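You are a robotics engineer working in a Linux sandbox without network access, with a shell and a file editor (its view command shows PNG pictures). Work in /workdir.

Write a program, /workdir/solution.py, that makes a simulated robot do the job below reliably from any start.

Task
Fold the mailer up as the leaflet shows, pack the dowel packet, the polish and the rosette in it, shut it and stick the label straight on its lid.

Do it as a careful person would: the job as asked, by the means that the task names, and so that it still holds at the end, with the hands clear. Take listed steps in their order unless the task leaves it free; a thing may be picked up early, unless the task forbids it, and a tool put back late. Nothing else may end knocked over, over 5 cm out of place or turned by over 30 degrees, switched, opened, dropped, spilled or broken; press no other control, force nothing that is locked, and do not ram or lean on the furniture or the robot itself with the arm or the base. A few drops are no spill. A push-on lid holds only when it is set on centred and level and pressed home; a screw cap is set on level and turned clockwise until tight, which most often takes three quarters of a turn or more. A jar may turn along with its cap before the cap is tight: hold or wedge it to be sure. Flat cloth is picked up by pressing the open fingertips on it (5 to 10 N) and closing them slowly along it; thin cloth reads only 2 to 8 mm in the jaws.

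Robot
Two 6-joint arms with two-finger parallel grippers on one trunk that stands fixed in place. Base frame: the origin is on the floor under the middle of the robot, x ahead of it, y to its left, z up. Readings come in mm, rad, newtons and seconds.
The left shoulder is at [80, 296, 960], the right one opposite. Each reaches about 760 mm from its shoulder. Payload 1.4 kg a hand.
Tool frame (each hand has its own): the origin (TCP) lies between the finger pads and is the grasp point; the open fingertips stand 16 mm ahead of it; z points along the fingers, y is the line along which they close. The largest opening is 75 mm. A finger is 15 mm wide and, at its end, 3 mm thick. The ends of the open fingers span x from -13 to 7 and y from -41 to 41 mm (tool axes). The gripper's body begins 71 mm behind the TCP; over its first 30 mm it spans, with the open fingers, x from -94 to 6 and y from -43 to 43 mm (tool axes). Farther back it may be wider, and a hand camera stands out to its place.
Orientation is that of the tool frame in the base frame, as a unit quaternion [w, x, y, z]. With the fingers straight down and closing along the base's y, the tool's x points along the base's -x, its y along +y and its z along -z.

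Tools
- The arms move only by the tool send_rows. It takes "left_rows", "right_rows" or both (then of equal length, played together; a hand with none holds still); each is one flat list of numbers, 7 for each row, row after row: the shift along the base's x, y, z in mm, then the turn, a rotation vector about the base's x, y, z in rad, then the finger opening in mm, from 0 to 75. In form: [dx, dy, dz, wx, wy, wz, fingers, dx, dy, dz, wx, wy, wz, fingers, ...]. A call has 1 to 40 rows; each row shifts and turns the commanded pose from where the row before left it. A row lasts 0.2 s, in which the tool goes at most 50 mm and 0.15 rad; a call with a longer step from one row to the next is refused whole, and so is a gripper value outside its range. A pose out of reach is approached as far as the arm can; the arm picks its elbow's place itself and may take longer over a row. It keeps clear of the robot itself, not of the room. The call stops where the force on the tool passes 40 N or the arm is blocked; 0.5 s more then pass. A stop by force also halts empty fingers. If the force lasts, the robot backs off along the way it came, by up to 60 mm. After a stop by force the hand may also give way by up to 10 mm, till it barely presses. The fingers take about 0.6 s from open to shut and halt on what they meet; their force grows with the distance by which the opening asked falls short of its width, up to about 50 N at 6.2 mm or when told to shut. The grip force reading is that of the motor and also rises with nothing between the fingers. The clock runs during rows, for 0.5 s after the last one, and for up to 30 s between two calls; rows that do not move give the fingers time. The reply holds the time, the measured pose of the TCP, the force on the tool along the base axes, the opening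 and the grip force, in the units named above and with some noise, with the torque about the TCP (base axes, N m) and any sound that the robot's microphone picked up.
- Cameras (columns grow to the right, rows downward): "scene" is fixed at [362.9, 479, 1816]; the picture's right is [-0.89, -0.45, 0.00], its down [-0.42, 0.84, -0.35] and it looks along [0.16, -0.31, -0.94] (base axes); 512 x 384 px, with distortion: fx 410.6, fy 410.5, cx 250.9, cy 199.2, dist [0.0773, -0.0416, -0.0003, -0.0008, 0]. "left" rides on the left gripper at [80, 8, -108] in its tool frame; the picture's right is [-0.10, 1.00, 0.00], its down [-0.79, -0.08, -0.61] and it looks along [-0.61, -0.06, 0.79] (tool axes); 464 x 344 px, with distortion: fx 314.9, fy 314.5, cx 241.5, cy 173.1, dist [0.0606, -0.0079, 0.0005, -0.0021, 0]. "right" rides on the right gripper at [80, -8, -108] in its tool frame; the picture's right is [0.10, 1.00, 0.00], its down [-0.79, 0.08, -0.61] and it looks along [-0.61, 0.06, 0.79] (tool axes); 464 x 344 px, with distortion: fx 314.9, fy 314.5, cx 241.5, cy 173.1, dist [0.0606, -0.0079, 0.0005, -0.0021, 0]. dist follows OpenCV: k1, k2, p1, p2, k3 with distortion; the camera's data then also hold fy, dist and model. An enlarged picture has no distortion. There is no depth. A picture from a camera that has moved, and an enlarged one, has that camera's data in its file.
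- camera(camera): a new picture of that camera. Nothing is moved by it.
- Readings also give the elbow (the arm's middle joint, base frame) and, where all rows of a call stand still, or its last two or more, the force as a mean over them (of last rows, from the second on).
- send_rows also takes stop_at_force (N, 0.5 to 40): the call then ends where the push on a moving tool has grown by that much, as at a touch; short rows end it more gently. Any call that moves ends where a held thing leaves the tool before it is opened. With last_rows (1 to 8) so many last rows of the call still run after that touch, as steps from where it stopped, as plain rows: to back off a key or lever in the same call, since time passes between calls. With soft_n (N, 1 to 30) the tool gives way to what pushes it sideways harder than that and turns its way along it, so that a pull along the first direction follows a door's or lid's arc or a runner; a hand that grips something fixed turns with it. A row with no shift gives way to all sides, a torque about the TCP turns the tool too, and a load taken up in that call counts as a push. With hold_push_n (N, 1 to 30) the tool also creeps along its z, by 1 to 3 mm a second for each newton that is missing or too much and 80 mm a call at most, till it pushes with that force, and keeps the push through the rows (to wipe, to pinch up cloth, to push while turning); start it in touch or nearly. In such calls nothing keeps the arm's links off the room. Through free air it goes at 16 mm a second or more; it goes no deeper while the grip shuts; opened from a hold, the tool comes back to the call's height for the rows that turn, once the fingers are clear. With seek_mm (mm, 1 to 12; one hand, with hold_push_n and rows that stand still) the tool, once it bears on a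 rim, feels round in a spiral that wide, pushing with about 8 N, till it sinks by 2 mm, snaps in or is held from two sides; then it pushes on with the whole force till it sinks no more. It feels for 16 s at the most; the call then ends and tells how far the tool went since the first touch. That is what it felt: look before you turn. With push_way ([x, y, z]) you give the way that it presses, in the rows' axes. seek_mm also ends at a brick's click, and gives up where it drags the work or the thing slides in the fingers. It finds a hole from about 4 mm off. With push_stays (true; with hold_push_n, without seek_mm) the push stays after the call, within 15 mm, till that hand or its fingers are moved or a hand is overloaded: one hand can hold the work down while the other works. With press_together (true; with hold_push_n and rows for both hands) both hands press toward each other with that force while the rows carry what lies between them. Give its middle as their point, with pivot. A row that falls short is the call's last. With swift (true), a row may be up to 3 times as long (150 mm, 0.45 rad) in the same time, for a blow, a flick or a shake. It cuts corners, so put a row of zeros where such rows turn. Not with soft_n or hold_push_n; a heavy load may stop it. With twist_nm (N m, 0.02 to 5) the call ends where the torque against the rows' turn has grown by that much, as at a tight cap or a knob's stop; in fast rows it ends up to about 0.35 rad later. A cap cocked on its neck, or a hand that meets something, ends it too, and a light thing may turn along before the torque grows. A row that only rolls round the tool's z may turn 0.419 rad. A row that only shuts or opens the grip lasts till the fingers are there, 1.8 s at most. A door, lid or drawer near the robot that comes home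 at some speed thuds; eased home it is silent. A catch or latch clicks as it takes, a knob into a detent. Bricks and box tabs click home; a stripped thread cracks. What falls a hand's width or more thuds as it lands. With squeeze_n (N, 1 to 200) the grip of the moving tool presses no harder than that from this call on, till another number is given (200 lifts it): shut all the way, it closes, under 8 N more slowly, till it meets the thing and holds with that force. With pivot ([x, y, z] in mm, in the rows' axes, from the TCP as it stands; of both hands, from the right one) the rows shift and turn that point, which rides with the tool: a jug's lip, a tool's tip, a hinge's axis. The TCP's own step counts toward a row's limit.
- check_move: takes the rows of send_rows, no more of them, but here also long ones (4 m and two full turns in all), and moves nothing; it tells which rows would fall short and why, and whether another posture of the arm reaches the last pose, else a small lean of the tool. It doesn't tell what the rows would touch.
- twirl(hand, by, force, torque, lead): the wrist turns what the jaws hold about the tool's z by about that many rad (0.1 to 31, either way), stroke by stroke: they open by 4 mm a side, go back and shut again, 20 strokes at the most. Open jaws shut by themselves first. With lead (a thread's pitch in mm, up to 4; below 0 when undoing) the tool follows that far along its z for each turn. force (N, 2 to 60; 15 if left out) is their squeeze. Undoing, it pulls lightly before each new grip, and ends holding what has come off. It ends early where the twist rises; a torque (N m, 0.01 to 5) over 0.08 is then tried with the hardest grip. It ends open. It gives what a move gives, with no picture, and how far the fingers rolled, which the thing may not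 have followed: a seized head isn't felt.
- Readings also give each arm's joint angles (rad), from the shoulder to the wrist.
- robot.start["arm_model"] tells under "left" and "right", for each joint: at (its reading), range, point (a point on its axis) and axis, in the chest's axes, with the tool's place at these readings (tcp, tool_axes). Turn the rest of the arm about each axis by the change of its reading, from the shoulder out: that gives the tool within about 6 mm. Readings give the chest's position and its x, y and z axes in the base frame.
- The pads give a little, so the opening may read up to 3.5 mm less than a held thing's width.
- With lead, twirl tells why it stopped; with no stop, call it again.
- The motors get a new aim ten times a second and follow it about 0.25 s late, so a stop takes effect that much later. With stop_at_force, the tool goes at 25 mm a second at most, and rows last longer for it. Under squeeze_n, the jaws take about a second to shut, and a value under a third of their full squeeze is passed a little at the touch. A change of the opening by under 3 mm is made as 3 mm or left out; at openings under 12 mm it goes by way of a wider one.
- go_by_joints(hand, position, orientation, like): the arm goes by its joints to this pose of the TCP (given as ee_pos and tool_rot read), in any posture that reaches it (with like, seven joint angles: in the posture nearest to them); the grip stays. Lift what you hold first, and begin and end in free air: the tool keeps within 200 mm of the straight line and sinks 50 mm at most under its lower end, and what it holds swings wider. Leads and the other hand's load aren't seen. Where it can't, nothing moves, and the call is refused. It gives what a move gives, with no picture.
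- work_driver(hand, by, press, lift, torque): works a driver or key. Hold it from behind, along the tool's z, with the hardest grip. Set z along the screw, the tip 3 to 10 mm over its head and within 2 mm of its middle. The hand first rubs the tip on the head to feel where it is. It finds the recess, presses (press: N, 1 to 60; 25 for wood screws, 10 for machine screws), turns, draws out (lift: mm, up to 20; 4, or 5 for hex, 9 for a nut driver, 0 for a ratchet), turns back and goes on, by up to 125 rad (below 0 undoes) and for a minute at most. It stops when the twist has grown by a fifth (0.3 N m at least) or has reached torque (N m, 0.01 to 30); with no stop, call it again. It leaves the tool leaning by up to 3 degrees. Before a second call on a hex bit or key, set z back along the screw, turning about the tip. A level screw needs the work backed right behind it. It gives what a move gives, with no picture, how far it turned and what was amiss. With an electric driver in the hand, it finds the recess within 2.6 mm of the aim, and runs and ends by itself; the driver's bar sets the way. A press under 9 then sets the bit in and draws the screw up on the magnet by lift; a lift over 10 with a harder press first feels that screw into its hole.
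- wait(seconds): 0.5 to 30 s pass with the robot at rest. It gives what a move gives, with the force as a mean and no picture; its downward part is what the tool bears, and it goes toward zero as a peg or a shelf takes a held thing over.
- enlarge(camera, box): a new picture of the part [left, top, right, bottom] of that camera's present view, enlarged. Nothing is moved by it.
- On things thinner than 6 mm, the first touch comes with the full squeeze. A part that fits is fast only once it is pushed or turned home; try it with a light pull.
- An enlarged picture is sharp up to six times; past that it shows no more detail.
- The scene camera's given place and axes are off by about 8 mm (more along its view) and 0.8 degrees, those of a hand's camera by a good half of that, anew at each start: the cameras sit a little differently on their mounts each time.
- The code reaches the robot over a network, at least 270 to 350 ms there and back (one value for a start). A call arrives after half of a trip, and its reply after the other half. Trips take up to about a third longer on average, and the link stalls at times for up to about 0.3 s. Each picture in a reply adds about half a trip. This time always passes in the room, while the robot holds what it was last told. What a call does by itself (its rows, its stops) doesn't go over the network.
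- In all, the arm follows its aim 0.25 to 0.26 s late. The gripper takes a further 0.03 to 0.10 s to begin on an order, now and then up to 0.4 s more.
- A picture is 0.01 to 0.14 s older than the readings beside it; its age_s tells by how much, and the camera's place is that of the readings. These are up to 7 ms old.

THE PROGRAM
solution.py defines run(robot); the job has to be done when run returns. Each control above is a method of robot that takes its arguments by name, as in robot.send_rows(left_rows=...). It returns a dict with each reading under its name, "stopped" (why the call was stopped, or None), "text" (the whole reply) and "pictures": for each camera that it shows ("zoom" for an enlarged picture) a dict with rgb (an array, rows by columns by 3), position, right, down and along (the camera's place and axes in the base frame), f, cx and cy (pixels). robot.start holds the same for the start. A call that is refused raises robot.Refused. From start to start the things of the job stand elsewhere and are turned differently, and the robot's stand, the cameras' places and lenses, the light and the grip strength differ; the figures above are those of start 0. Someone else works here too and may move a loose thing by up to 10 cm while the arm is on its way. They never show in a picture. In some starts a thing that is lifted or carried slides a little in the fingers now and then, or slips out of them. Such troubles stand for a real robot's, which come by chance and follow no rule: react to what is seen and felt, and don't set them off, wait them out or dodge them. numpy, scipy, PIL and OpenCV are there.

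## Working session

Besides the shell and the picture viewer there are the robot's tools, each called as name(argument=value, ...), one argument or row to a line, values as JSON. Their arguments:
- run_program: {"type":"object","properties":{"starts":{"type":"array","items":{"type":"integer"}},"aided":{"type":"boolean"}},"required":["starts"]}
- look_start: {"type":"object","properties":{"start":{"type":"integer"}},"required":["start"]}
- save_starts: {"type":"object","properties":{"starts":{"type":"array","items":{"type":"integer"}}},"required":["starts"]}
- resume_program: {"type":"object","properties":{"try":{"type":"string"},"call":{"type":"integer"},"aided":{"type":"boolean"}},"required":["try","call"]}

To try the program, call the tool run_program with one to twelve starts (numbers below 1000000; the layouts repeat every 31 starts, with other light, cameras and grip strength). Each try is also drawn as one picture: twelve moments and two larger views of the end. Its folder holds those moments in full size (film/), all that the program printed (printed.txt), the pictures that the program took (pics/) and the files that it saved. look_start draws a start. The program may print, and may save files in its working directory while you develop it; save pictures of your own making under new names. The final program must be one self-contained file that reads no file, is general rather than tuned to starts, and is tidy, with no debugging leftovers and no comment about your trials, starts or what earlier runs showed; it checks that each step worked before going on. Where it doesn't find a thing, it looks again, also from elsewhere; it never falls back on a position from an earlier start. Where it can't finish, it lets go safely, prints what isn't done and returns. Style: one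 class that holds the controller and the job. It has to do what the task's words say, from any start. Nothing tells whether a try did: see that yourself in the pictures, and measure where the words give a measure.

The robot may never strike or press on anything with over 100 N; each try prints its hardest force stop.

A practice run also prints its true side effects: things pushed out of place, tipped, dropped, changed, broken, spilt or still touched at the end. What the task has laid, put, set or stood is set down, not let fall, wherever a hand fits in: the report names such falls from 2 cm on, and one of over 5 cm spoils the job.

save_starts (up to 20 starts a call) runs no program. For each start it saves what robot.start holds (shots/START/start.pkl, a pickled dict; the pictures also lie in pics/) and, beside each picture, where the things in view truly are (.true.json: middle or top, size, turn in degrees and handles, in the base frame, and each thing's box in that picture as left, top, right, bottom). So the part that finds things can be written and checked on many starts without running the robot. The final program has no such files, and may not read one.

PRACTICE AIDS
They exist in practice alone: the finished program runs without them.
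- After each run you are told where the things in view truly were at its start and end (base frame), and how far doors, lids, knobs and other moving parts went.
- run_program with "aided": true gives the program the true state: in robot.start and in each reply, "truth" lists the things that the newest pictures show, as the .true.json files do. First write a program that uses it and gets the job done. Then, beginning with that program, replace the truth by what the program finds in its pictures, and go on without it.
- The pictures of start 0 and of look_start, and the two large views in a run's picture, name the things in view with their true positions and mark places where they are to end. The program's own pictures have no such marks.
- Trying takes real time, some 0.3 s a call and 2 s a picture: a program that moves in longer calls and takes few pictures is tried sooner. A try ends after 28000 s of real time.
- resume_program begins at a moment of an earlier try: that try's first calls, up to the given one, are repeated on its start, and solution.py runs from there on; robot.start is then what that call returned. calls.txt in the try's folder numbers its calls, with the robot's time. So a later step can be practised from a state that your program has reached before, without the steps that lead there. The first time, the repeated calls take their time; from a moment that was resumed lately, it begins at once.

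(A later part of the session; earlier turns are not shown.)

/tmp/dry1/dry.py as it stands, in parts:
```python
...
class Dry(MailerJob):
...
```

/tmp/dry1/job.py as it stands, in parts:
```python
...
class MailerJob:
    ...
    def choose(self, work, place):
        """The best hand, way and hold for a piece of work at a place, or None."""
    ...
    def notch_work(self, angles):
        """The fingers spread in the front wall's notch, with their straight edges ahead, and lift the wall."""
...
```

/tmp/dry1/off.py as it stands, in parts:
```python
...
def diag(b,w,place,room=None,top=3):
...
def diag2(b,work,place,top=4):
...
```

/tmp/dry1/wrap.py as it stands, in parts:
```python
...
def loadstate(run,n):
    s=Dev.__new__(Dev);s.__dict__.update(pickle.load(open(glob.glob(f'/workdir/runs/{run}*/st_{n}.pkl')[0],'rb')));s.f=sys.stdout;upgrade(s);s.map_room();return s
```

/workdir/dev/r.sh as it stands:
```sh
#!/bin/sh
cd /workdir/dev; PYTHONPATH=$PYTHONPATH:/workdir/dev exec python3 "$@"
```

```bash
cd /workdir/dev; cat /tmp/dry1/out.txt | cut -c1-260; cat > /tmp/a.py <<'E'
from dry import *
b=Dry(loadstate('093',80),quiet=False)
w=b.notch_work(b.angles)
diag(b,w,b.place,top=2);diag2(b,w,b.place)
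for y in (60,110,160,210,260):
  for x in (380,430,480,530):
    print((x,y),end=' ')
    for yaw in range(-30,100,15):
        p=b.choose(w,vec(x,y,yaw));print('   . ' if not p else f"{p['hand'][0]}{p['score']:4.0f}",end=' ')
    print()
E
./r.sh /tmp/a.py | cut -c1-200
```

```text
4  FAIL there is no place at which the hands reach the mailer ['fold_once', 'relocate']  | 0s cpu 19
7  @1[483, 189, 3]  ltfw:l -5  rtfw:r 13  ltl:l 10  rtbw:l -2  rtfw:r 1 @1[363, -126, -80]  titlbe:l 3  titlfe:l 13  titrbe:r 11  titrfe:r 15  stbwu:l 12  stfwu:r 6  ltlow:l 5  ltrow:r 10  ctrow:r 5 @1[408, 144, -87]  ctlow:l 9  rtlow:l 8  rtrow:r 11 <futt> <p
12  @1[479, 165, 6]  ltfw:l -1  rtfw:r 13  ltl:l 11  rtbw:l 2  rtfw:r -2 @1[359, 75, 81]  titlbe:r 1  titlfe:r 12  titrbe:l 15  titrfe:l 13  stbwu:l 12  stfwu:r 4  ltlow:r 14  ctlow:r 4  ltrow:l 12 @1[434, 210, -99]  ctrow:r 11  rtlow:l 8  rtrow:r 9 <futt> @1[
19  @1[443, 162, 4]  ltfw:l 0  rtfw:r 13  ltl:l 12  rtbw:l -1  rtfw:r -12
left 2 (1.75, 0.6, -15) gap 39.3 stop 7 ball 6 [-4.0, -5.0, -38.0, -1.0, 10.0] at [-14. -68.  67.] slack 0.67 stop 7 joint 5
left 5 (3.7499999999999996, 0.4, -15) gap 38.3 stop 7 ball 6 [-4.0, -5.0, -38.0, -1.0, 10.0] at [-15. -73.  69.] slack 0.73 stop 7 joint 5
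  holds for right 24 of 700
right 6 (5.0, 0.2, -4) gap 25.8 stop 1 ball 33 [-78.0, 40.0, -101.0, 0.0, 17.0] at [  37. -179.  106.] slack -0.42 stop 7 joint 5
right 7 (3.9999999999999996, 0.2, -8) gap 33.1 stop 1 ball 33 [-78.0, 40.0, -101.0, 0.0, 17.0] at [  28. -182.  109.] slack -0.44 stop 7 joint 5
  holds for left 364 of 700
left (0.0, 0.6, -8) apart -19.7 holder ball 30 worker stop,ball (np.int64(6), np.int64(22)) press 11.3 8.9 [-35.  -5.   8.] [ 0.66  0.26 -0.71]
left (1.0, 0.6, -4) apart -21.1 holder ball 26 worker stop,ball (np.int64(5), np.int64(22)) press 12.7 8.9 [-51. -11.   8.] [ 0.34  0.66 -0.67]
left (1.75, 0.6, -15) apart -23.9 holder ball 30 worker stop,ball (np.int64(7), np.int64(26)) press 11.3 8.9 [-35.  -5.   8.] [ 0.66  0.26 -0.71]
left (1.9999999999999996, 0.4, -8) apart -20.2 holder ball 26 worker stop,ball (np.int64(5), np.int64(22)) press 12.7 8.9 [-51. -11.   8.] [ 0.34  0.66 -0.67]
(380, 60)    .     .     .  r  -7 r   3    .     .     .     .  
(430, 60)    .  l -13    .     .     .     .     .     .     .  
(480, 60)    .     .     .     .     .     .     .     .     .  
(530, 60)    .     .     .     .     .     .     .     .     .  
(380, 110)    .     .     .     .  r  -6    .     .     .     .  
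(430, 110)    .  l   0 l  -4    .     .     .     .     .     .  
(480, 110)    .     .     .     .     .     .     .     .     .  
(530, 110)    .     .     .     .     .     .     .     .     .  
(380, 160)    .     .     .     .     .  l  -7 l  -8 l  -5 l  -7 
(430, 160)    .     .  l   0    .     .     .     .  l  -5 l  -2 
(480, 160)    .     .     .     .     .     .     .     .     .  
(530, 160)    .     .     .     .     .     .     .     .     .  
(380, 210)    .     .     .     .     .  l   2 l   4 l   4 l   5 
(430, 210)    .     .     .  l  -1 l  -3 l  -3 l   3 l   3 l  -3 
(480, 210)    .     .     .     .     .  l  -1 l  -6    .  l -15 
(530, 210)    .     .     .     .     .     .     .     .     .  
(380, 260)    .     .     .     .     .  l   4 l   3 l   4 l   5 
(430, 260)    .     .     .  l  -5 l   4 l   3 l   3 l   3 l   4 
(480, 260)    .     .     .     .  l  -3 l  -1 l  -6 l  -1    .  
(530, 260)    .     .     .     .     .     .     .     .     .  
```

```bash
cd /workdir/dev; wc -l src/*.py; cat /tmp/dry1/out.txt | tail -80; ps aux | grep dry | head
```

```text
   452 src/10_head.py
   380 src/20_arm.py
   250 src/30_vision.py
   153 src/40_find.py
   154 src/45_inspect.py
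   254 src/50_plan.py
   349 src/60_fold.py
   330 src/70_do.py
   306 src/80_job.py
  2628 total
4  FAIL there is no place at which the hands reach the mailer ['fold_once', 'relocate']  | 0s cpu 19
7  @1[483, 189, 3]  ltfw:l -5  rtfw:r 13  ltl:l 10  rtbw:l -2  rtfw:r 1 @1[363, -126, -80]  titlbe:l 3  titlfe:l 13  titrbe:r 11  titrfe:r 15  stbwu:l 12  stfwu:r 6  ltlow:l 5  ltrow:r 10  ctrow:r 5 @1[408, 144, -87]  ctlow:l 9  rtlow:l 8  rtrow:r 11 <futt> <ptdp> <ptp> <ptr>  ftt:r 12  ftlw:l 13  ftrw:r 10  ptti:r 3 <stm> @2[408, 54, -57] <ttl> <liotl>  :l 15 <pio>  | 2015s cpu 250
12  @1[479, 165, 6]  ltfw:l -1  rtfw:r 13  ltl:l 11  rtbw:l 2  rtfw:r -2 @1[359, 75, 81]  titlbe:r 1  titlfe:r 12  titrbe:l 15  titrfe:l 13  stbwu:l 12  stfwu:r 4  ltlow:r 14  ctlow:r 4  ltrow:l 12 @1[434, 210, -99]  ctrow:r 11  rtlow:l 8  rtrow:r 9 <futt> @1[389, 165, -77] <ptdp> <ptp> <ptr>  ftt:l 12  ftlw:l 11  ftrw:r 11  ptti:l 5 <stm> @1[344, 30, -129] <ttl> <liotl>  :l 15 <pio>  | 1960s cpu 242
agent    18680  0.0  0.0   4320  2648 ?        S    23:53   0:00 grep dry
```

```bash
cd /workdir/dev; cat src/10_head.py src/50_plan.py
```

```text
"""Fold a mailer from its flat blank, pack three things in it, shut it and label it.

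Units are mm, N and degrees; joint angles are in rad. Poses are those of the true fingertips. The box's own frame
has its origin under the middle of the base, x to the right of the box, y toward the lid and z up.
"""
import re
from collections import Counter
from functools import partial
from itertools import product

import cv2
import numpy as np
from scipy.ndimage import distance_transform_edt, map_coordinates, uniform_filter1d
from scipy.optimize import least_squares
from scipy.sparse import csr_matrix
from scipy.sparse.csgraph import dijkstra
from scipy.spatial import cKDTree
from scipy.spatial.distance import cdist
from scipy.spatial.transform import Rotation

TABLE = 740.0
CARD = 3.0
X, Y, Z = np.eye(3)
MIDDLE = np.array([450.0, 150.0, TABLE])

SIDES = {"left": -1, "right": 1}
OTHER = {"left": "right", "right": "left"}
JOINTS = [0, 1, 3, 4, 5, 6]
TIP = np.array([-1.0, 0.0, 16.0])
DOWN = np.diag([-1.0, 1.0, -1.0])
FRICTION = np.radians([0.36, 1.45, 0.95, 0.85, 0.9, 0.78])
# Spread of the commanded pose (shift, turn) and of the joints' friction: at first, and what each move adds.
DOUBT = np.r_[[3.0] * 3, [0.008] * 3, 0.25 * FRICTION]
DRIFT = np.r_[[0.25] * 3, [0.0004] * 3, 0.015 * FRICTION]
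DEADBAND = np.radians([0.05, 0.05, 0.07, 0.1, 0.1, 0.3])
PLAY = np.radians([0.2, 0.08, 0.05, 0.06, 0.1, 0.09])
STIFFNESS = np.array([80e3, 80e3, 80e3, 11e3, 11e3, 11e3])
# An arm counts as blocked if its command lies much farther off than this.
MOST_LAG = 138.0
# Spread of an arm's errors: joint zeros, foot shift and tilt, camera shift and turn, sag, link lengths.
ARM_ERRORS = np.r_[0.015, 0.03, 0.03, 0.04, 0.04, 0.05, [10.0] * 3, 0.006, 0.012, 0.005, [4.5] * 3, [0.007] * 3,
                   0.002, 0.002, 0.01, [3.0] * 4]
ARM_USUAL = np.r_[np.zeros(10), -0.022, np.zeros(10), -5, 0, -2, -3]

# Balls that cover a hand, from the fingertips back: x, y, z from the tips, the finger they ride on, radius.
HAND = np.array([(x, s * y, z, s, r) for x, y, z, r in
                 [(0, 1, -5, 6), (-1, 2, -17, 7), (-13, 2, -20, 7), (-4, 5, -38, 10), (-24, 5, -40, 10),
                  (-7, 9, -60, 13), (-30, 9, -60, 13), (-50, 9, -66, 13),
                  (-10, 12, -80, 15), (-44, 12, -80, 15), (-78, 12, -82, 15)] for s in (-1, 1)]
                + [(x, y, -101, 0, 17) for x in (-9, -44, -78) for y in (-40, -14, 14, 40)]
                + [(-44, 0, -140, 0, 36), (-44, 0, -182, 0, 38), (8, 0, -135, 0, 14), (35, 0, -133, 0, 13),
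                   (58, 0, -130, 0, 13), (84, 0, -127, 0, 26)], float)
# Points along the four edges of a finger, from the tip of its pad.
FINGER = np.array([(x, y, -back) for back in np.arange(0, 56, 1.5)
                   for x in (7, -7 - 0.75 * back) for y in (0, np.interp(back, (0, 2, 28, 58), (1.5, 3, 7, 19)))])
# Balls along the links: link, part of its length, offset toward the wrist's motor, radius.
ARM = [(2, 1.0, 64, 44), (2, 0.5, 14, 44), (1, 1.0, 0, 46), (1, 0.8, 0, 42), (1, 0.6, 0, 46), (1, 0.4, 0, 52),
       (1, 0.2, 0, 54), (1, 0.0, 0, 56), (0, 0.6, 0, 60), (0, 0.25, 0, 60)]
RADII = np.r_[HAND[:, 4], [ball[3] for ball in ARM]]
UPPER_ARM = len(RADII) - 2
# How much nearer each ball may come to the card and the table while the fingers work on them.
TOUCH = np.r_[[60] * 6, [16] * 16, np.zeros(len(RADII) - 22)]

# The blank's right half: parent, a point on the hinge, the way out from the hinge, outline.
HALF_BLANK = {
    "base": (None, (0, 0), (0, 1), [(0, -51.6), (93.2, -51.6), (93.2, 51.6), (0, 51.6)]),
    "front wall": ("base", (0, -51.6), (0, -1),
                   [(0, -93), (5.2, -94.4), (9.1, -98.2), (10.5, -103.8), (89.7, -103.8), (89.7, -51.6), (0, -51.6)]),
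    "back wall": ("base", (0, 51.6), (0, 1), [(0, 51.6), (89.7, 51.6), (89.7, 104.6), (0, 104.6)]),
    "lid": ("back wall", (0, 104.6), (0, 1), [(0, 104.6), (81.5, 104.6), (81.5, 204), (0, 204)]),
    "tuck": ("lid", (0, 204), (0, 1),
             [(0, 204), (77, 204), (77, 229.5), (75.6, 237), (70.7, 245.3), (63, 250.2), (55, 251.7), (0, 251.7)]),
    "front ear": ("front wall", (89.7, -72), (1, 0),
                  [(89.7, -101.8), (111, -100.4), (135.5, -85.8), (135.5, -58.3), (131.5, -54), (89.7, -54)]),
    "back ear": ("back wall", (89.7, 72), (1, 0),
                 [(89.7, 54.7), (131.5, 54.7), (135.7, 58.5), (135.7, 86), (111, 100.6), (89.7, 102.3)]),
    "wing": ("lid", (81.5, 137), (1, 0), [(81.5, 107), (88.5, 108.3), (96.5, 112), (104.5, 118.5), (112, 127.5),
                                          (125.4, 149.5), (125.4, 182.5), (81.5, 197.5)]),
    "outer wall": ("base", (93.2, 0), (1, 0),
                   [(93.2, -51.6), (100, -52.6), (146.2, -52.6), (146.2, 52.4), (100, 52.4), (93.2, 51.6)]),
    "wall top": ("outer wall", (146.2, 0), (1, 0), [(146.2, -48.8), (153.15, -48.4), (153.15, 48.4), (146.2, 48.8)]),
    "inner wall": ("wall top", (153.15, 0), (1, 0), [(153.15, -48.4), (202, -45.7), (202, -9), (204.4, -8),
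                                                     (204.4, 8), (202, 9), (202, 45.7), (153.15, 48.4)]),
}
# For some panels: the last one in their row, the row's length, and how far out it is pushed once it stands upright.
ROWS = {"front wall": ("front wall", 52.2, 39), "back wall": ("tuck", 200.1, 80),
        "left outer wall": ("left inner wall", 108.8, 84), "right outer wall": ("right inner wall", 108.8, 84)}
LID_FLAPS = ("tuck", "left wing", "right wing")
SLOT = (83.6, 88.0, 10.7)
# A crease gives way at this moment for each mm of its length, and keeps a share of the angle beyond its give.
CREASE, KEEPS, GIVE = 0.75, 0.64, 14.0
CLAMP = 26.0
BALANCE = np.array([0.0, 52.0, 0.0])

# The things to pack: length, width (0 if round), height.
THINGS = {"dowel packet": (56, 36, 20), "polish": (45, 0, 18), "rosette": (42, 0, 18)}
SPOTS = {"dowel packet": (0, -15), "polish": (39, 22), "rosette": (-39, 22)}
LABEL = (60.0, 80.0)
# Where the label's middle goes, and how far it stands out from the fingertips that hold it.
LABEL_SPOT = np.array([25.0, 2.0, 56.0])
OVERHANG = 66.0
FEEDER = (120.0, 118.0, 75.0)
# How an edge shows: against what is not card, against other card, or by the dashes of its cut flutes.
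BARE, SHADE, FLUTES = range(3)
CELL = 4.0
GRID = np.stack(np.meshgrid(np.arange(120, 1000, CELL), np.arange(-680, 760, CELL), [TABLE], indexing="ij"), -1)[:, :, 0]


def vec(*a):
    return np.array(a, float)


def unit(v):
    return v / np.linalg.norm(v, axis=-1, keepdims=True)


def exp(v):
    return cv2.Rodrigues(np.asarray(v, float))[0]


def log(R):
    w = 0.5 * vec(R[2, 1] - R[1, 2], R[0, 2] - R[2, 0], R[1, 0] - R[0, 1])
    s, c = np.linalg.norm(w), 0.5 * (np.trace(R) - 1)
    if s < 1e-4:
        return w if c > 0 else cv2.Rodrigues(R)[0].ravel()
    return w * np.arctan2(s, c) / s


def turn(axis, degrees):
    return exp(np.asarray(axis) * np.radians(degrees))


def cos(degrees):
    return np.cos(np.radians(degrees))


def sin(degrees):
    return np.sin(np.radians(degrees))


def heading(v):
    return np.degrees(np.arctan2(v[1], v[0]))


def wrap(degrees, period=360):
    return (degrees + period / 2) % period - period / 2


def cross(a, b):
    return np.stack([a[..., 1] * b[..., 2] - a[..., 2] * b[..., 1], a[..., 2] * b[..., 0] - a[..., 0] * b[..., 2],
                     a[..., 0] * b[..., 1] - a[..., 1] * b[..., 0]], -1)


def dot(a, b):
    return (a * b).sum(-1)


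def tool_axes(along, across):
    """Axes of a hand whose fingers point one way and close as nearly as they can along another."""
    z = unit(np.asarray(along, float))
    y = unit(across - z * (z @ across))
    return np.array([cross(y, z), y, z]).T


def pusher(push, tilt, lean, flip):
    """Axes of a hand that closes along a level way; its tips tilt ahead along that way and lean to its left."""
    tilted = turn(cross(Z, push), -tilt)
    return tool_axes(tilted @ turn(push, lean) @ -Z, flip * tilted @ push)


def grip_pose(foot, heading, lean):
    """Where the fingertips are, and the hand's axes, when it grips a thing that stands at a place."""
    R = turn(Z, heading) @ pusher(X, 0, lean, -1)
    return foot + 13 * Z + 6 * R[:, 2], R


def leaning(rng, most, count):
    """Random axes of a hand that points down or leans by up to so much."""
    angles = rng.uniform((0, 0, -180), (360, most, 180), (count, 3))
    return Rotation.from_euler("ZYZ", angles, degrees=True).as_matrix() @ DOWN


def levers(tcp, R, points, axes):
    """How far the hand's weight hangs out from the shoulder, the elbow and the wrist."""
    return cross(tcp + R @ vec(-40, 0, -120) - points[1:4], axes[1:4])[:, 2]


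def line(a, b, step):
    """Postures along the straight way from one to another."""
    n = int(np.abs((b - a) * [1.3, 1.3, 1.1, 0.8, 0.8, 0.6]).max() / step) + 1
    return a + (b - a) * (np.arange(n)[:, None] + 1) / n


def camera_axes(pic):
    u, _, vt = np.linalg.svd(np.array([pic["right"], pic["down"], pic["along"]], float).T)
    return u @ vt


def pixel(d, pic):
    """Pixels of points given in the camera's own axes."""
    z = np.maximum(d[..., 2], 1.0)
    x, y = d[..., 0] / z, d[..., 1] / z
    k = pic.get("dist", np.zeros(5))
    r2 = np.minimum(x * x + y * y, 2.0)
    m = 1 + k[0] * r2 + k[1] * r2 * r2
    return np.stack([pic["f"] * (x * m + 2 * k[2] * x * y + k[3] * (r2 + 2 * x * x)) + pic["cx"],
                     pic.get("fy", pic["f"]) * (y * m + k[2] * (r2 + 2 * y * y) + 2 * k[3] * x * y) + pic["cy"]], -1)


def project(points, pic):
    return pixel((points - pic["at"]) @ pic["R"], pic)


def rays(uv, pic):
    """Unit rays through pixels, in the base frame."""
    d = np.zeros(np.shape(uv)[:-1] + (3,)) + Z
    for _ in range(4):
        d[..., :2] += (uv - pixel(d, pic)) / pic["f"]
    return unit(d) @ pic["R"].T


def sample(image, uv, outside=0.0):
    return map_coordinates(image, np.moveaxis(uv[..., ::-1], -1, 0), order=1, cval=outside)


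def on_plane(uv, pic, z):
    """Where the rays through pixels meet a level plane."""
    d = rays(np.asarray(uv, float), pic)
    return pic["at"] + d * ((z - pic["at"][2]) / np.minimum(d[..., 2], -1e-3))[..., None]


def blobs(mask):
    """Outlines of the separate parts of a mask."""
    found = cv2.findContours(mask.astype(np.uint8), cv2.RETR_EXTERNAL, cv2.CHAIN_APPROX_NONE)[0]
    return [contour[:, 0] for contour in found if len(contour) > 12]


def filled(shape, polygon):
    return cv2.fillPoly(np.zeros(shape, np.uint8), [np.round(polygon).astype(np.int32)], 1) > 0


def hull(points):
    return cv2.convexHull(np.asarray(points, np.float32))[:, 0]


def block(middle, size, yaw=0.0):
    """Points through a box, or a disc if it has no width, that stands at a place on the table."""
    length, width, height = size
    if width:
        plan = np.array(list(product(*(np.linspace(-a / 2, a / 2, int(a / 10) + 2) for a in (length, width)))))
    else:
        plan = np.array([(r * cos(a), r * sin(a)) for r in (length / 5, length / 2) for a in range(0, 360, 20)])
    points = [np.c_[plan, np.full(len(plan), z)] for z in np.linspace(0, height, int(height / 12) + 2)]
    return np.concatenate(points) @ turn(Z, yaw).T + vec(middle[0], middle[1], TABLE)


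def disc(radius):
    return cv2.getStructuringElement(cv2.MORPH_ELLIPSE, (2 * radius + 1,) * 2)


def blank_panels():
    """Each panel's hinge, its map (4 pixels a mm), and points over its face and along its rim."""
    panels = {}
    for part, (parent, hinge, way, outline) in HALF_BLANK.items():
        outline = np.array(outline, float)
        if way[0] == 0:
            layouts = [(part, parent, 1, np.r_[outline, outline[::-1] * [-1, 1]])]
        else:
            layouts = [(f"{side} {part}", parent if parent in panels else f"{side} {parent}", s, outline[::s] * [s, 1])
                       for side, s in SIDES.items()]
        for name, mother, s, polygon in layouts:
            polygon = polygon[(polygon[:, 0] != 0) | (part == "front wall") & (polygon[:, 1] < -60)]
            loops = [polygon] + [vec((a, -SLOT[2]), (a, SLOT[2]), (b, SLOT[2]), (b, -SLOT[2]))
                                 for a, b in (SLOT[:2], (-SLOT[1], -SLOT[0])) if part == "base"]
            rim, normals = [], []
            for loop in loops:
                for a, b in zip(loop, np.roll(loop, -1, 0)):
                    length = np.linalg.norm(b - a)
                    count = int((length - 1) / 4)
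                    for u in (np.arange(count) + 0.5) / max(count, 1):
                        rim.append([*(a + (b - a) * (1.5 + u * (length - 3)) / length), CARD / 2])
                        normals.append([(b - a)[1] / length, (a - b)[0] / length, 0])
            corner = polygon.min(0) - 1
            image = np.zeros((4 * (np.ptp(polygon, axis=0) + 2)).astype(int)[::-1], np.uint8)
            cv2.fillPoly(image, [np.round(4 * (loop - corner)).astype(np.int32) for loop in loops], 1)
            face = np.argwhere(image[14::28, 14::28])[:, ::-1] * 7 + 3.5 + corner
            out = vec(s * way[0], way[1], 0)
            panels[name] = dict(parent=mother, hinge=vec(s * hinge[0], hinge[1], CARD / 2), out=out, axis=cross(out, Z),
                                corner=corner, map=image, rim=np.array(rim), normals=np.array(normals),
                                points=np.r_[rim, np.c_[face, np.full(len(face), CARD / 2)]],
                                chain=[name] + (panels[mother]["chain"] if mother else []))
            reach = (polygon - panels[name]["hinge"][:2]) @ out[:2]
            panels[name]["moment"] = CREASE * np.ptp(polygon[reach < 1] @ cross(out, Z)[:2])
    return panels


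def over(name, points):
    """Which points, given in the flat blank's frame, lie over or under a panel."""
    panel = PANELS[name]
    size = np.array(panel["map"].shape[::-1])
    u, v = np.clip(4 * (points[:, :2] - panel["corner"]) + 0.5, 0, size - 1).astype(int).T
    return panel["map"][v, u] > 0


PANELS = blank_panels()
NAMES = list(PANELS)
# All points along the panels' rims: their panels, their ways out, and which lie on a cut, not on a crease.
RIM, OUTWARD = (np.concatenate([PANELS[name][key] for name in NAMES]) for key in ("rim", "normals"))
OWNER = np.repeat(np.arange(len(NAMES)), [len(PANELS[name]["rim"]) for name in NAMES])
CUT = ~np.any([over(name, RIM + 0.7 * OUTWARD) for name in NAMES], 0)
# The panel of each of the card's points.
SOURCE = np.repeat(np.arange(len(NAMES)), [len(PANELS[name]["points"]) for name in NAMES])
# For each crease, the panels that it carries.
RIDES = {name: np.array([name in PANELS[other]["chain"] for other in NAMES]) for name in NAMES}


def panel_frames(angles):
    """For each panel, the turn and shift that take it from the flat blank to its folded place."""
    frames = {"base": (np.eye(3), np.zeros(3))}
    for name in NAMES[1:]:
        panel = PANELS[name]
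        R, t = frames[panel["parent"]]
        folded = R @ turn(panel["axis"], angles[name])
        frames[name] = folded, t + (R - folded) @ panel["hinge"]
< truncated lines 325-482 >
...            opening=np.c_[opening, opening], cost=np.abs(angles[:, 1]) / 15 + area[:, 4] + 2 * (opening == 0),
                     pressed=np.ones(count))
        return {key: value[(high >= low).all(1)] for key, value in holds.items()}, height + 6

    @staticmethod
    def clamps(sides=(), front=False, lid=None):
        """Ways to hold finished walls, or a lid with this frame by an edge, between the jaws; and their level."""
        if lid:
            found = [(lid[0] @ vec(s * 66, y, CARD / 2) + lid[1], -85 * R[:, 2], R, abs(slope - 35) / 10 + (165 - y) / 10)
                     for s, y, slope, flip in product((1, -1), (145, 155, 165), range(15, 60, 10), (1, -1))
                     for R in [lid[0] @ tool_axes(vec(-s * cos(slope), -sin(slope), 0), flip * Z)] if R[2, 0] > 0 or y < 150]
        else:
            spots = [(vec(SIDES[side] * 89.7, y, 42), X) for side, y in product(sides, range(-30, 13, 6))]
            spots += [(vec(s * x, -51.6, 42), Y) for x in range(22, 65, 7) for s in (1, -1) if front]
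            found = [(tip + up * Z, (28 - up) * Z - 40 * R[:, 2] * [1, 1, 0] if front else 25 * (Z - R[:, 2]), R, abs(lean) / 20 + up)
                     for (tip, across), up, lean, flip in product(spots, (0, 4) if front else (0,), range(-60, 61, 5), (1, -1))
                     for R in [pusher(across, 0, lean, flip)]]
        tips, backs, Rs, costs = (np.array(part) for part in zip(*found))
        return dict(tip=np.stack([tips, tips + backs], 1), R=np.stack([Rs, Rs], 1), opening=np.full((len(tips), 2), CLAMP),
                    cost=costs, pressed=0 * costs), 300 if lid else 60

    @staticmethod
    def props(count=4000):
        """Ways to stand the shut fingers against the back wall, so that they nudge the mailer ahead; and their level."""
        x, z, *angles = np.random.default_rng(1).uniform((-45, 30, -60, -65, -180), (45, 46, -12, 65, 180), (count, 5)).T
        Rs = Rotation.from_euler("XYZ", np.transpose(angles), degrees=True).as_matrix() @ DOWN
        corner = sole(turn(X, 90) @ Rs)
        tips = np.c_[x, 50 + corner, z]
        return dict(tip=np.stack([tips, tips + 14 * Y - 35 * Rs[..., 2]], 1), R=np.stack([Rs, Rs], 1),
                    opening=np.zeros((count, 2)), cost=np.abs(x) / 8 + corner / 4, pressed=np.zeros(count)), 58

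    @staticmethod
    def clear_of(kinds, cards):
        """Those of some kinds of holds that keep clear of the card as it moves, and of all of it above their level."""
        swept, clear = cKDTree(np.unique(np.concatenate(cards).round(), axis=0)), []
        moving = [card[np.abs(card - cards[0]).max(1) > 1] for card in cards]
        for holds, level in kinds:
            local = HAND[:, :3] + np.multiply.outer(holds["opening"][:, 0] / 2, HAND[:, 3])[..., None] * Y
            balls = holds["tip"][:, :, None] + (local @ holds["R"][:, 0].transpose(0, 2, 1))[:, None]
            gap = swept.query(balls, distance_upper_bound=80)[0] - CARD / 2 + TOUCH[:len(HAND)] - HAND[:, 4]
            avoided = cKDTree(np.concatenate(moving + [cards[0][cards[0][:, 2] > level]]))
            fingers = avoided.query(balls[:, :, :22], distance_upper_bound=40)[0] - HAND[:22, 4]
            k = np.flatnonzero((gap.min((1, 2)) > 4) & (fingers.min((1, 2)) > 5))[:700]
            if holds["opening"][0, 0] == CLAMP:
                k = k[finger_gap(cKDTree(cards[0]), holds["tip"][k, 0], holds["R"][k, 0], CLAMP) > 5]
            clear.append({key: value[k] for key, value in holds.items()})
        return dict({key: np.concatenate([holds[key] for holds in clear]) for key in clear[0]}, cards=[swept, swept])

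    def rate(self, hand, options, place):
        """The options that this hand can do at a place: their numbers, their room to spare and the arm's balls."""
        M, origin = box_frame(place)
        q, slack = self.solve(hand, origin + options["tip"] @ M.T, M @ options["R"])
        k = np.flatnonzero(slack.min(1) > 0.07)
        balls = self.balls(hand, q[k], options["opening"][k])
        spare = 80 * slack[k].min(1)
        for i, card in enumerate(options["cards"]):
            spare = np.minimum(spare, self.gaps(balls[:, i], card, place, touch=TOUCH).min(1))
        return k[spare > 3], spare[spare > 3], balls[spare > 3]

    def choose(self, work, place):
        """The best hand, way and hold for a piece of work at a place, or None."""
        holds, best, (M, origin) = work["holds"], dict(score=-np.inf), box_frame(place)
        for hand in work["hands"]:
            k, spare, balls = self.rate(hand, work, place)
            if len(k) and holds:
                j, free, others = self.rate(OTHER[hand], holds, place)
                free = np.minimum(free, origin[0] + holds["tip"][j, 0] @ M[0] - self.edge - 5)
                if not len(j):
                    continue
                first = np.argsort(holds["cost"][j] - np.minimum(free, 15))[:300]
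                j, free, others = j[first], free[first], others[first]
                q = self.solve(OTHER[hand], origin + holds["tip"][j, 0] @ M.T, M @ holds["R"][j, 0])[0]
                give, hardest = self.pressing(OTHER[hand], q)
            merits = np.minimum(spare, 15) - work["cost"][k]
            for i in np.argsort(-merits)[:12]:
                plan = dict(settings=work["settings"][k[i]], hand=hand, way=work["ways"][k[i]], score=merits[i])
                if merits[i] <= best["score"]:
                    break
                if not holds:
                    best = plan
                    continue
                path = balls[i, work["unheld"]:].reshape(-1, 3)
                radii = np.resize(RADII, len(path))
                apart = (cdist(others[:, 0].reshape(-1, 3), path) - radii).min(1).reshape(len(j), -1)
                apart = np.minimum((apart - RADII).min(1) - 6, free)
                pressed = holds["pressed"][j]
                press = pressed * needed_press(holds["tip"][j, 0], work["tip"][k[i]], work["force"][k[i]])
                force = pressed * np.minimum(np.clip(1.7 * press, 15, 22), hardest)
                scores = merits[i] + np.minimum(apart, 15) - 15 - holds["cost"][j] - np.maximum(press - 0.55 * force, 0)
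                scores[(apart < 3) | (press > 1.1 * force)] = -np.inf
                for n in np.argsort(-scores)[:8]:
                    if scores[n] <= best["score"]:
                        break
                    hold = [stop(tip, holds["R"][j[n], 0], holds["opening"][j[n], 0]) for tip in holds["tip"][j[n]]]
                    # The robot keeps the arms clear of itself as they are commanded, not as they stand.
                    sunk = self.balls(OTHER[hand], q[n] + force[n] * give[n], 0.0)
                    if ((np.minimum(self.clearance(sunk), (cdist(sunk, path) - radii).min(1)) - RADII)[22:UPPER_ARM] > 0).all():
                        best = dict(plan, hold=hold, press=force[n], score=scores[n])
        return best if "way" in best else None

    def pressing(self, hand, q):
        """For many postures: how far the joints give for each newton that the tips press down, and the most they can press."""
        tips = self.balls(hand, q[:, None] + 1e-3 * np.eye(7, 6), 0.0)[:, :, 0]
        J = 1e3 * (tips[:, :6] - tips[:, 6:])
        give = -J[..., 2] / STIFFNESS
        return give, (MOST_LAG - 20) / np.linalg.norm((give[..., None] * J).sum(1), axis=1)

    def handles(self):
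        """Grips by which the mailer can be slid: a wall between the jaws, a finger in a slot or, once it is shut, a push."""
        angles, front = self.angles, self.angles["front wall"]
        if angles["lid"] + angles["back wall"] > 165:
            return [stop(22 * Z - push * (100.2, 58.6, 0), pusher(cross(push, Z), tilt, lean, flip), 60, force=push)
                    for push, (tilt, lean, flip) in
                    product((X, -X, Y, -Y), ((0, 0, 1), (25, 0, 1), (-25, 0, 1), (0, 40, 1), (0, 40, -1)))]
        spots = [(-30, 0, 0), (30, 25, 0), (-30, -25, 0)] * int(front > 60) + [(30, 0, 90 - front)] * int(35 < front < 80)
        fronts = [stop(placed(angles, "front wall", vec(x, -95, CARD / 2)) + 8 * R[:, 2], R, CLAMP)
                  for flip, (x, lean, tilt) in product((-1, 1), spots) for R in [pusher(Y, tilt, lean, flip)]]
        sides = [stop(vec(s * 89.7, y, z), pusher(X, 0, lean, flip), CLAMP) for (y, z, lean, flip), (side, s) in
                 product(((-14, 40, 40, -1), (-27, 40, 25, -1), (-12, 46, 25, 1), (0, 46, 30, 1)), SIDES.items())
                 if locked(angles, side)]
        slots = [stop((s * np.mean(SLOT[:2]) * X + flip * 31 * R[:, 1]) * [1, 1, 0] + sole(R, 60) * Z, R, 60, force=-Z)
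                 for (way, tilt), flip, (side, s) in product(((-1, 9), (-1, 22), (1, 20)), (-1, 1), SIDES.items())
                 for R in [pusher(way * s * X, tilt, 0, flip)] if not locked(angles, side)]
        card = card_points(pushed_back(angles))
        raised = cKDTree(np.r_[card[card[:, 2] > 2 * CARD], [1e3 * Z]])
        return [grip for grip in fronts + sides + slots
                if (raised.query(grip["tip"] + HAND[22:, :3] @ grip["R"].T)[0] > HAND[22:, 4] + 6).all()
                and finger_gap(raised, grip["tip"], grip["R"], grip["opening"]) > 5][:14]

    def routes(self):
        """All places to which the mailer can be slid, what that costs, and a function that gives the legs there."""
        axes = [self.place[i] + step * np.arange(np.floor((low - self.place[i]) / step), (high - self.place[i]) / step + 1)
                for i, (low, high, step) in enumerate([(self.edge - 20, 580, 15), (-130, 440, 15)])]
        axes.append(self.place[2] + 7.5 * np.arange(48))
        cells = np.stack(np.meshgrid(*axes, indexing="ij"), -1)
        shape, cells = cells.shape[:3], cells.reshape(-1, 3)
        start = np.abs(cells - self.place).sum(1).argmin()
        Ms, origins = Rotation.from_euler("z", cells[:, 2:], degrees=True).as_matrix(), cells * [1, 1, 0] + TABLE * Z

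        card = card_points(self.angles)
        balance = Ms[:, 0] @ card.mean(0) + origins[:, 0] - self.edge
        clearance = np.minimum(balance - 20, 30)
        rim = np.concatenate([PANELS[name]["rim"] @ R.T + t for name, (R, t) in panel_frames(self.angles).items()])
        for point in rim[np.unique(np.round(rim / 20), axis=0, return_index=True)[1]]:
            points = Ms @ point + origins
            clearance = np.minimum(clearance, self.clearance(points) - 3)
        valid = np.flatnonzero(clearance >= min(10, clearance[start] - 2))

        tree, edges = cKDTree(card_points(pushed_back(self.angles))), []
        modes = list(product(sorted(SIDES.keys() - self.carried), self.handles()))
        if not modes:
            raise Failure("the mailer offers no hold by which to slide it")
        size, number = len(cells), np.arange(len(cells)).reshape(shape)
        for m, (hand, grip) in enumerate(modes, 1):
            tips, Rs, push = origins[valid] + Ms[valid] @ grip["tip"], Ms[valid] @ grip["R"], Ms[start] @ grip["force"]
            q, slack = self.solve(hand, tips, Rs)
            slack = np.minimum(slack, self.solve(hand, tips - 45 * Rs[..., 2], Rs)[1])
            k = (slack > 0.08) & ((push[2] == 0) | (tips[:, 0] > self.edge + 50))
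            balls = self.balls(hand, q[k], grip["opening"])
            wrist = (balls[:, len(HAND):][:, :3] - origins[valid[k], None]) @ Ms[valid[k]]
            k[k] = (self.gaps(balls, touch=TOUCH).min(1) > 5) & (tree.query(wrist, distance_upper_bound=52)[0] > 52).all(1)
            usable = np.zeros(size, bool)
            usable[valid[k]] = True
            here = valid[k]
            edges += [(here, here + m * size, np.full(len(here), 300.0 + m - 200 * push[2])), (here + m * size, here, np.ones(len(here)))]
            for step in product((-1, 0, 1), repeat=3):
                if not any(step) or push[:2].any() and (step[2] or unit(vec(*step)) @ -push < 0.92):
                    continue
                there = np.roll(number, step, (0, 1, 2)).ravel()[here]
                ok = usable[there] & (np.abs(cells[there] - cells[here])[:, :2].max(1) < 16)
                weight = np.linalg.norm(np.multiply(step, (15, 15, 20))) * (1 + (30 - clearance[there[ok]]) / 10)
                edges.append((here[ok] + m * size, there[ok] + m * size, weight))
        a, b, weight = (np.concatenate(part) for part in zip(*edges))
        cost, previous = dijkstra(csr_matrix((weight, (a, b)), ((len(modes) + 1) * size,) * 2), indices=start,
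                                  return_predecessors=True)
        k = np.flatnonzero(np.isfinite(cost[:size]) & (clearance > 14) & (balance > 50))

        def first_leg(i):
            nodes = [k[i]]
            if k[i] == start:
                return None
            while nodes[0] != start:
                nodes.insert(0, previous[nodes[0]])
            nodes = np.array(nodes[1:])
            end = np.flatnonzero(nodes < size)[0]
            path = cells[nodes[:end] % size]
            path[:, 2] = np.unwrap(path[:, 2], period=360)
            return *modes[nodes[0] // size - 1], path

        return cells[k], cost[k] + 15 * (30 - clearance[k]), first_leg

    def best_place(self, works, places, costs):
        """The number of the place that suits the first piece of work and as many of the next as can be."""
        def reach(hand, options):
            few = self.rng.permutation(len(options["tip"]))[:40]
            tips = origins[going, None, None] + np.einsum("pij,wsj->pwsi", Ms[going], options["tip"][few, 1::3])
            slack = self.solve(hand, tips, Ms[going, None, None] @ options["R"][few, 1::3])[1].min(2)
            return np.clip(slack - 0.05, 0, 0.2).sum(1)

        pool = self.rng.permutation(len(places))[:2500]
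        Ms = Rotation.from_euler("z", places[pool, 2:], degrees=True).as_matrix()
        origins, ease, going = places[pool] * [1, 1, 0] + TABLE * Z, -costs[pool] / 1500, np.ones(len(pool), bool)
        for work in works:
            best = np.zeros(len(pool))
            best[going] = np.max([np.minimum(reach(hand, work), 2 * reach(OTHER[hand], work["holds"]) if work["holds"] else 2)
                                  for hand in work["hands"]], 0)
            going &= best > 0
            ease += going * (2 + np.minimum(best, 2) / 2)
        tried, best = [], (0, None)
        for i in pool[np.argsort(-ease)]:
            if len(tried) >= (40 if best[0] > 50 * len(works) else 120):
                break
            if any(np.abs(np.r_[places[i, :2] - p[:2], 3 * wrap(places[i, 2] - p[2])]).max() < 25 for p in tried):
                continue
            tried.append(places[i])
            total = -costs[i] / 150
            for n, work in enumerate(works):
                plan = total + 75 * (len(works) - n) > best[0] and self.choose(work, places[i])
                if not plan:
                    break
                total += 60 + plan["score"]
            if total > best[0]:
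                best = total, i
        self.note("best", best[0], len(works), len(tried))
        return best[1]
```

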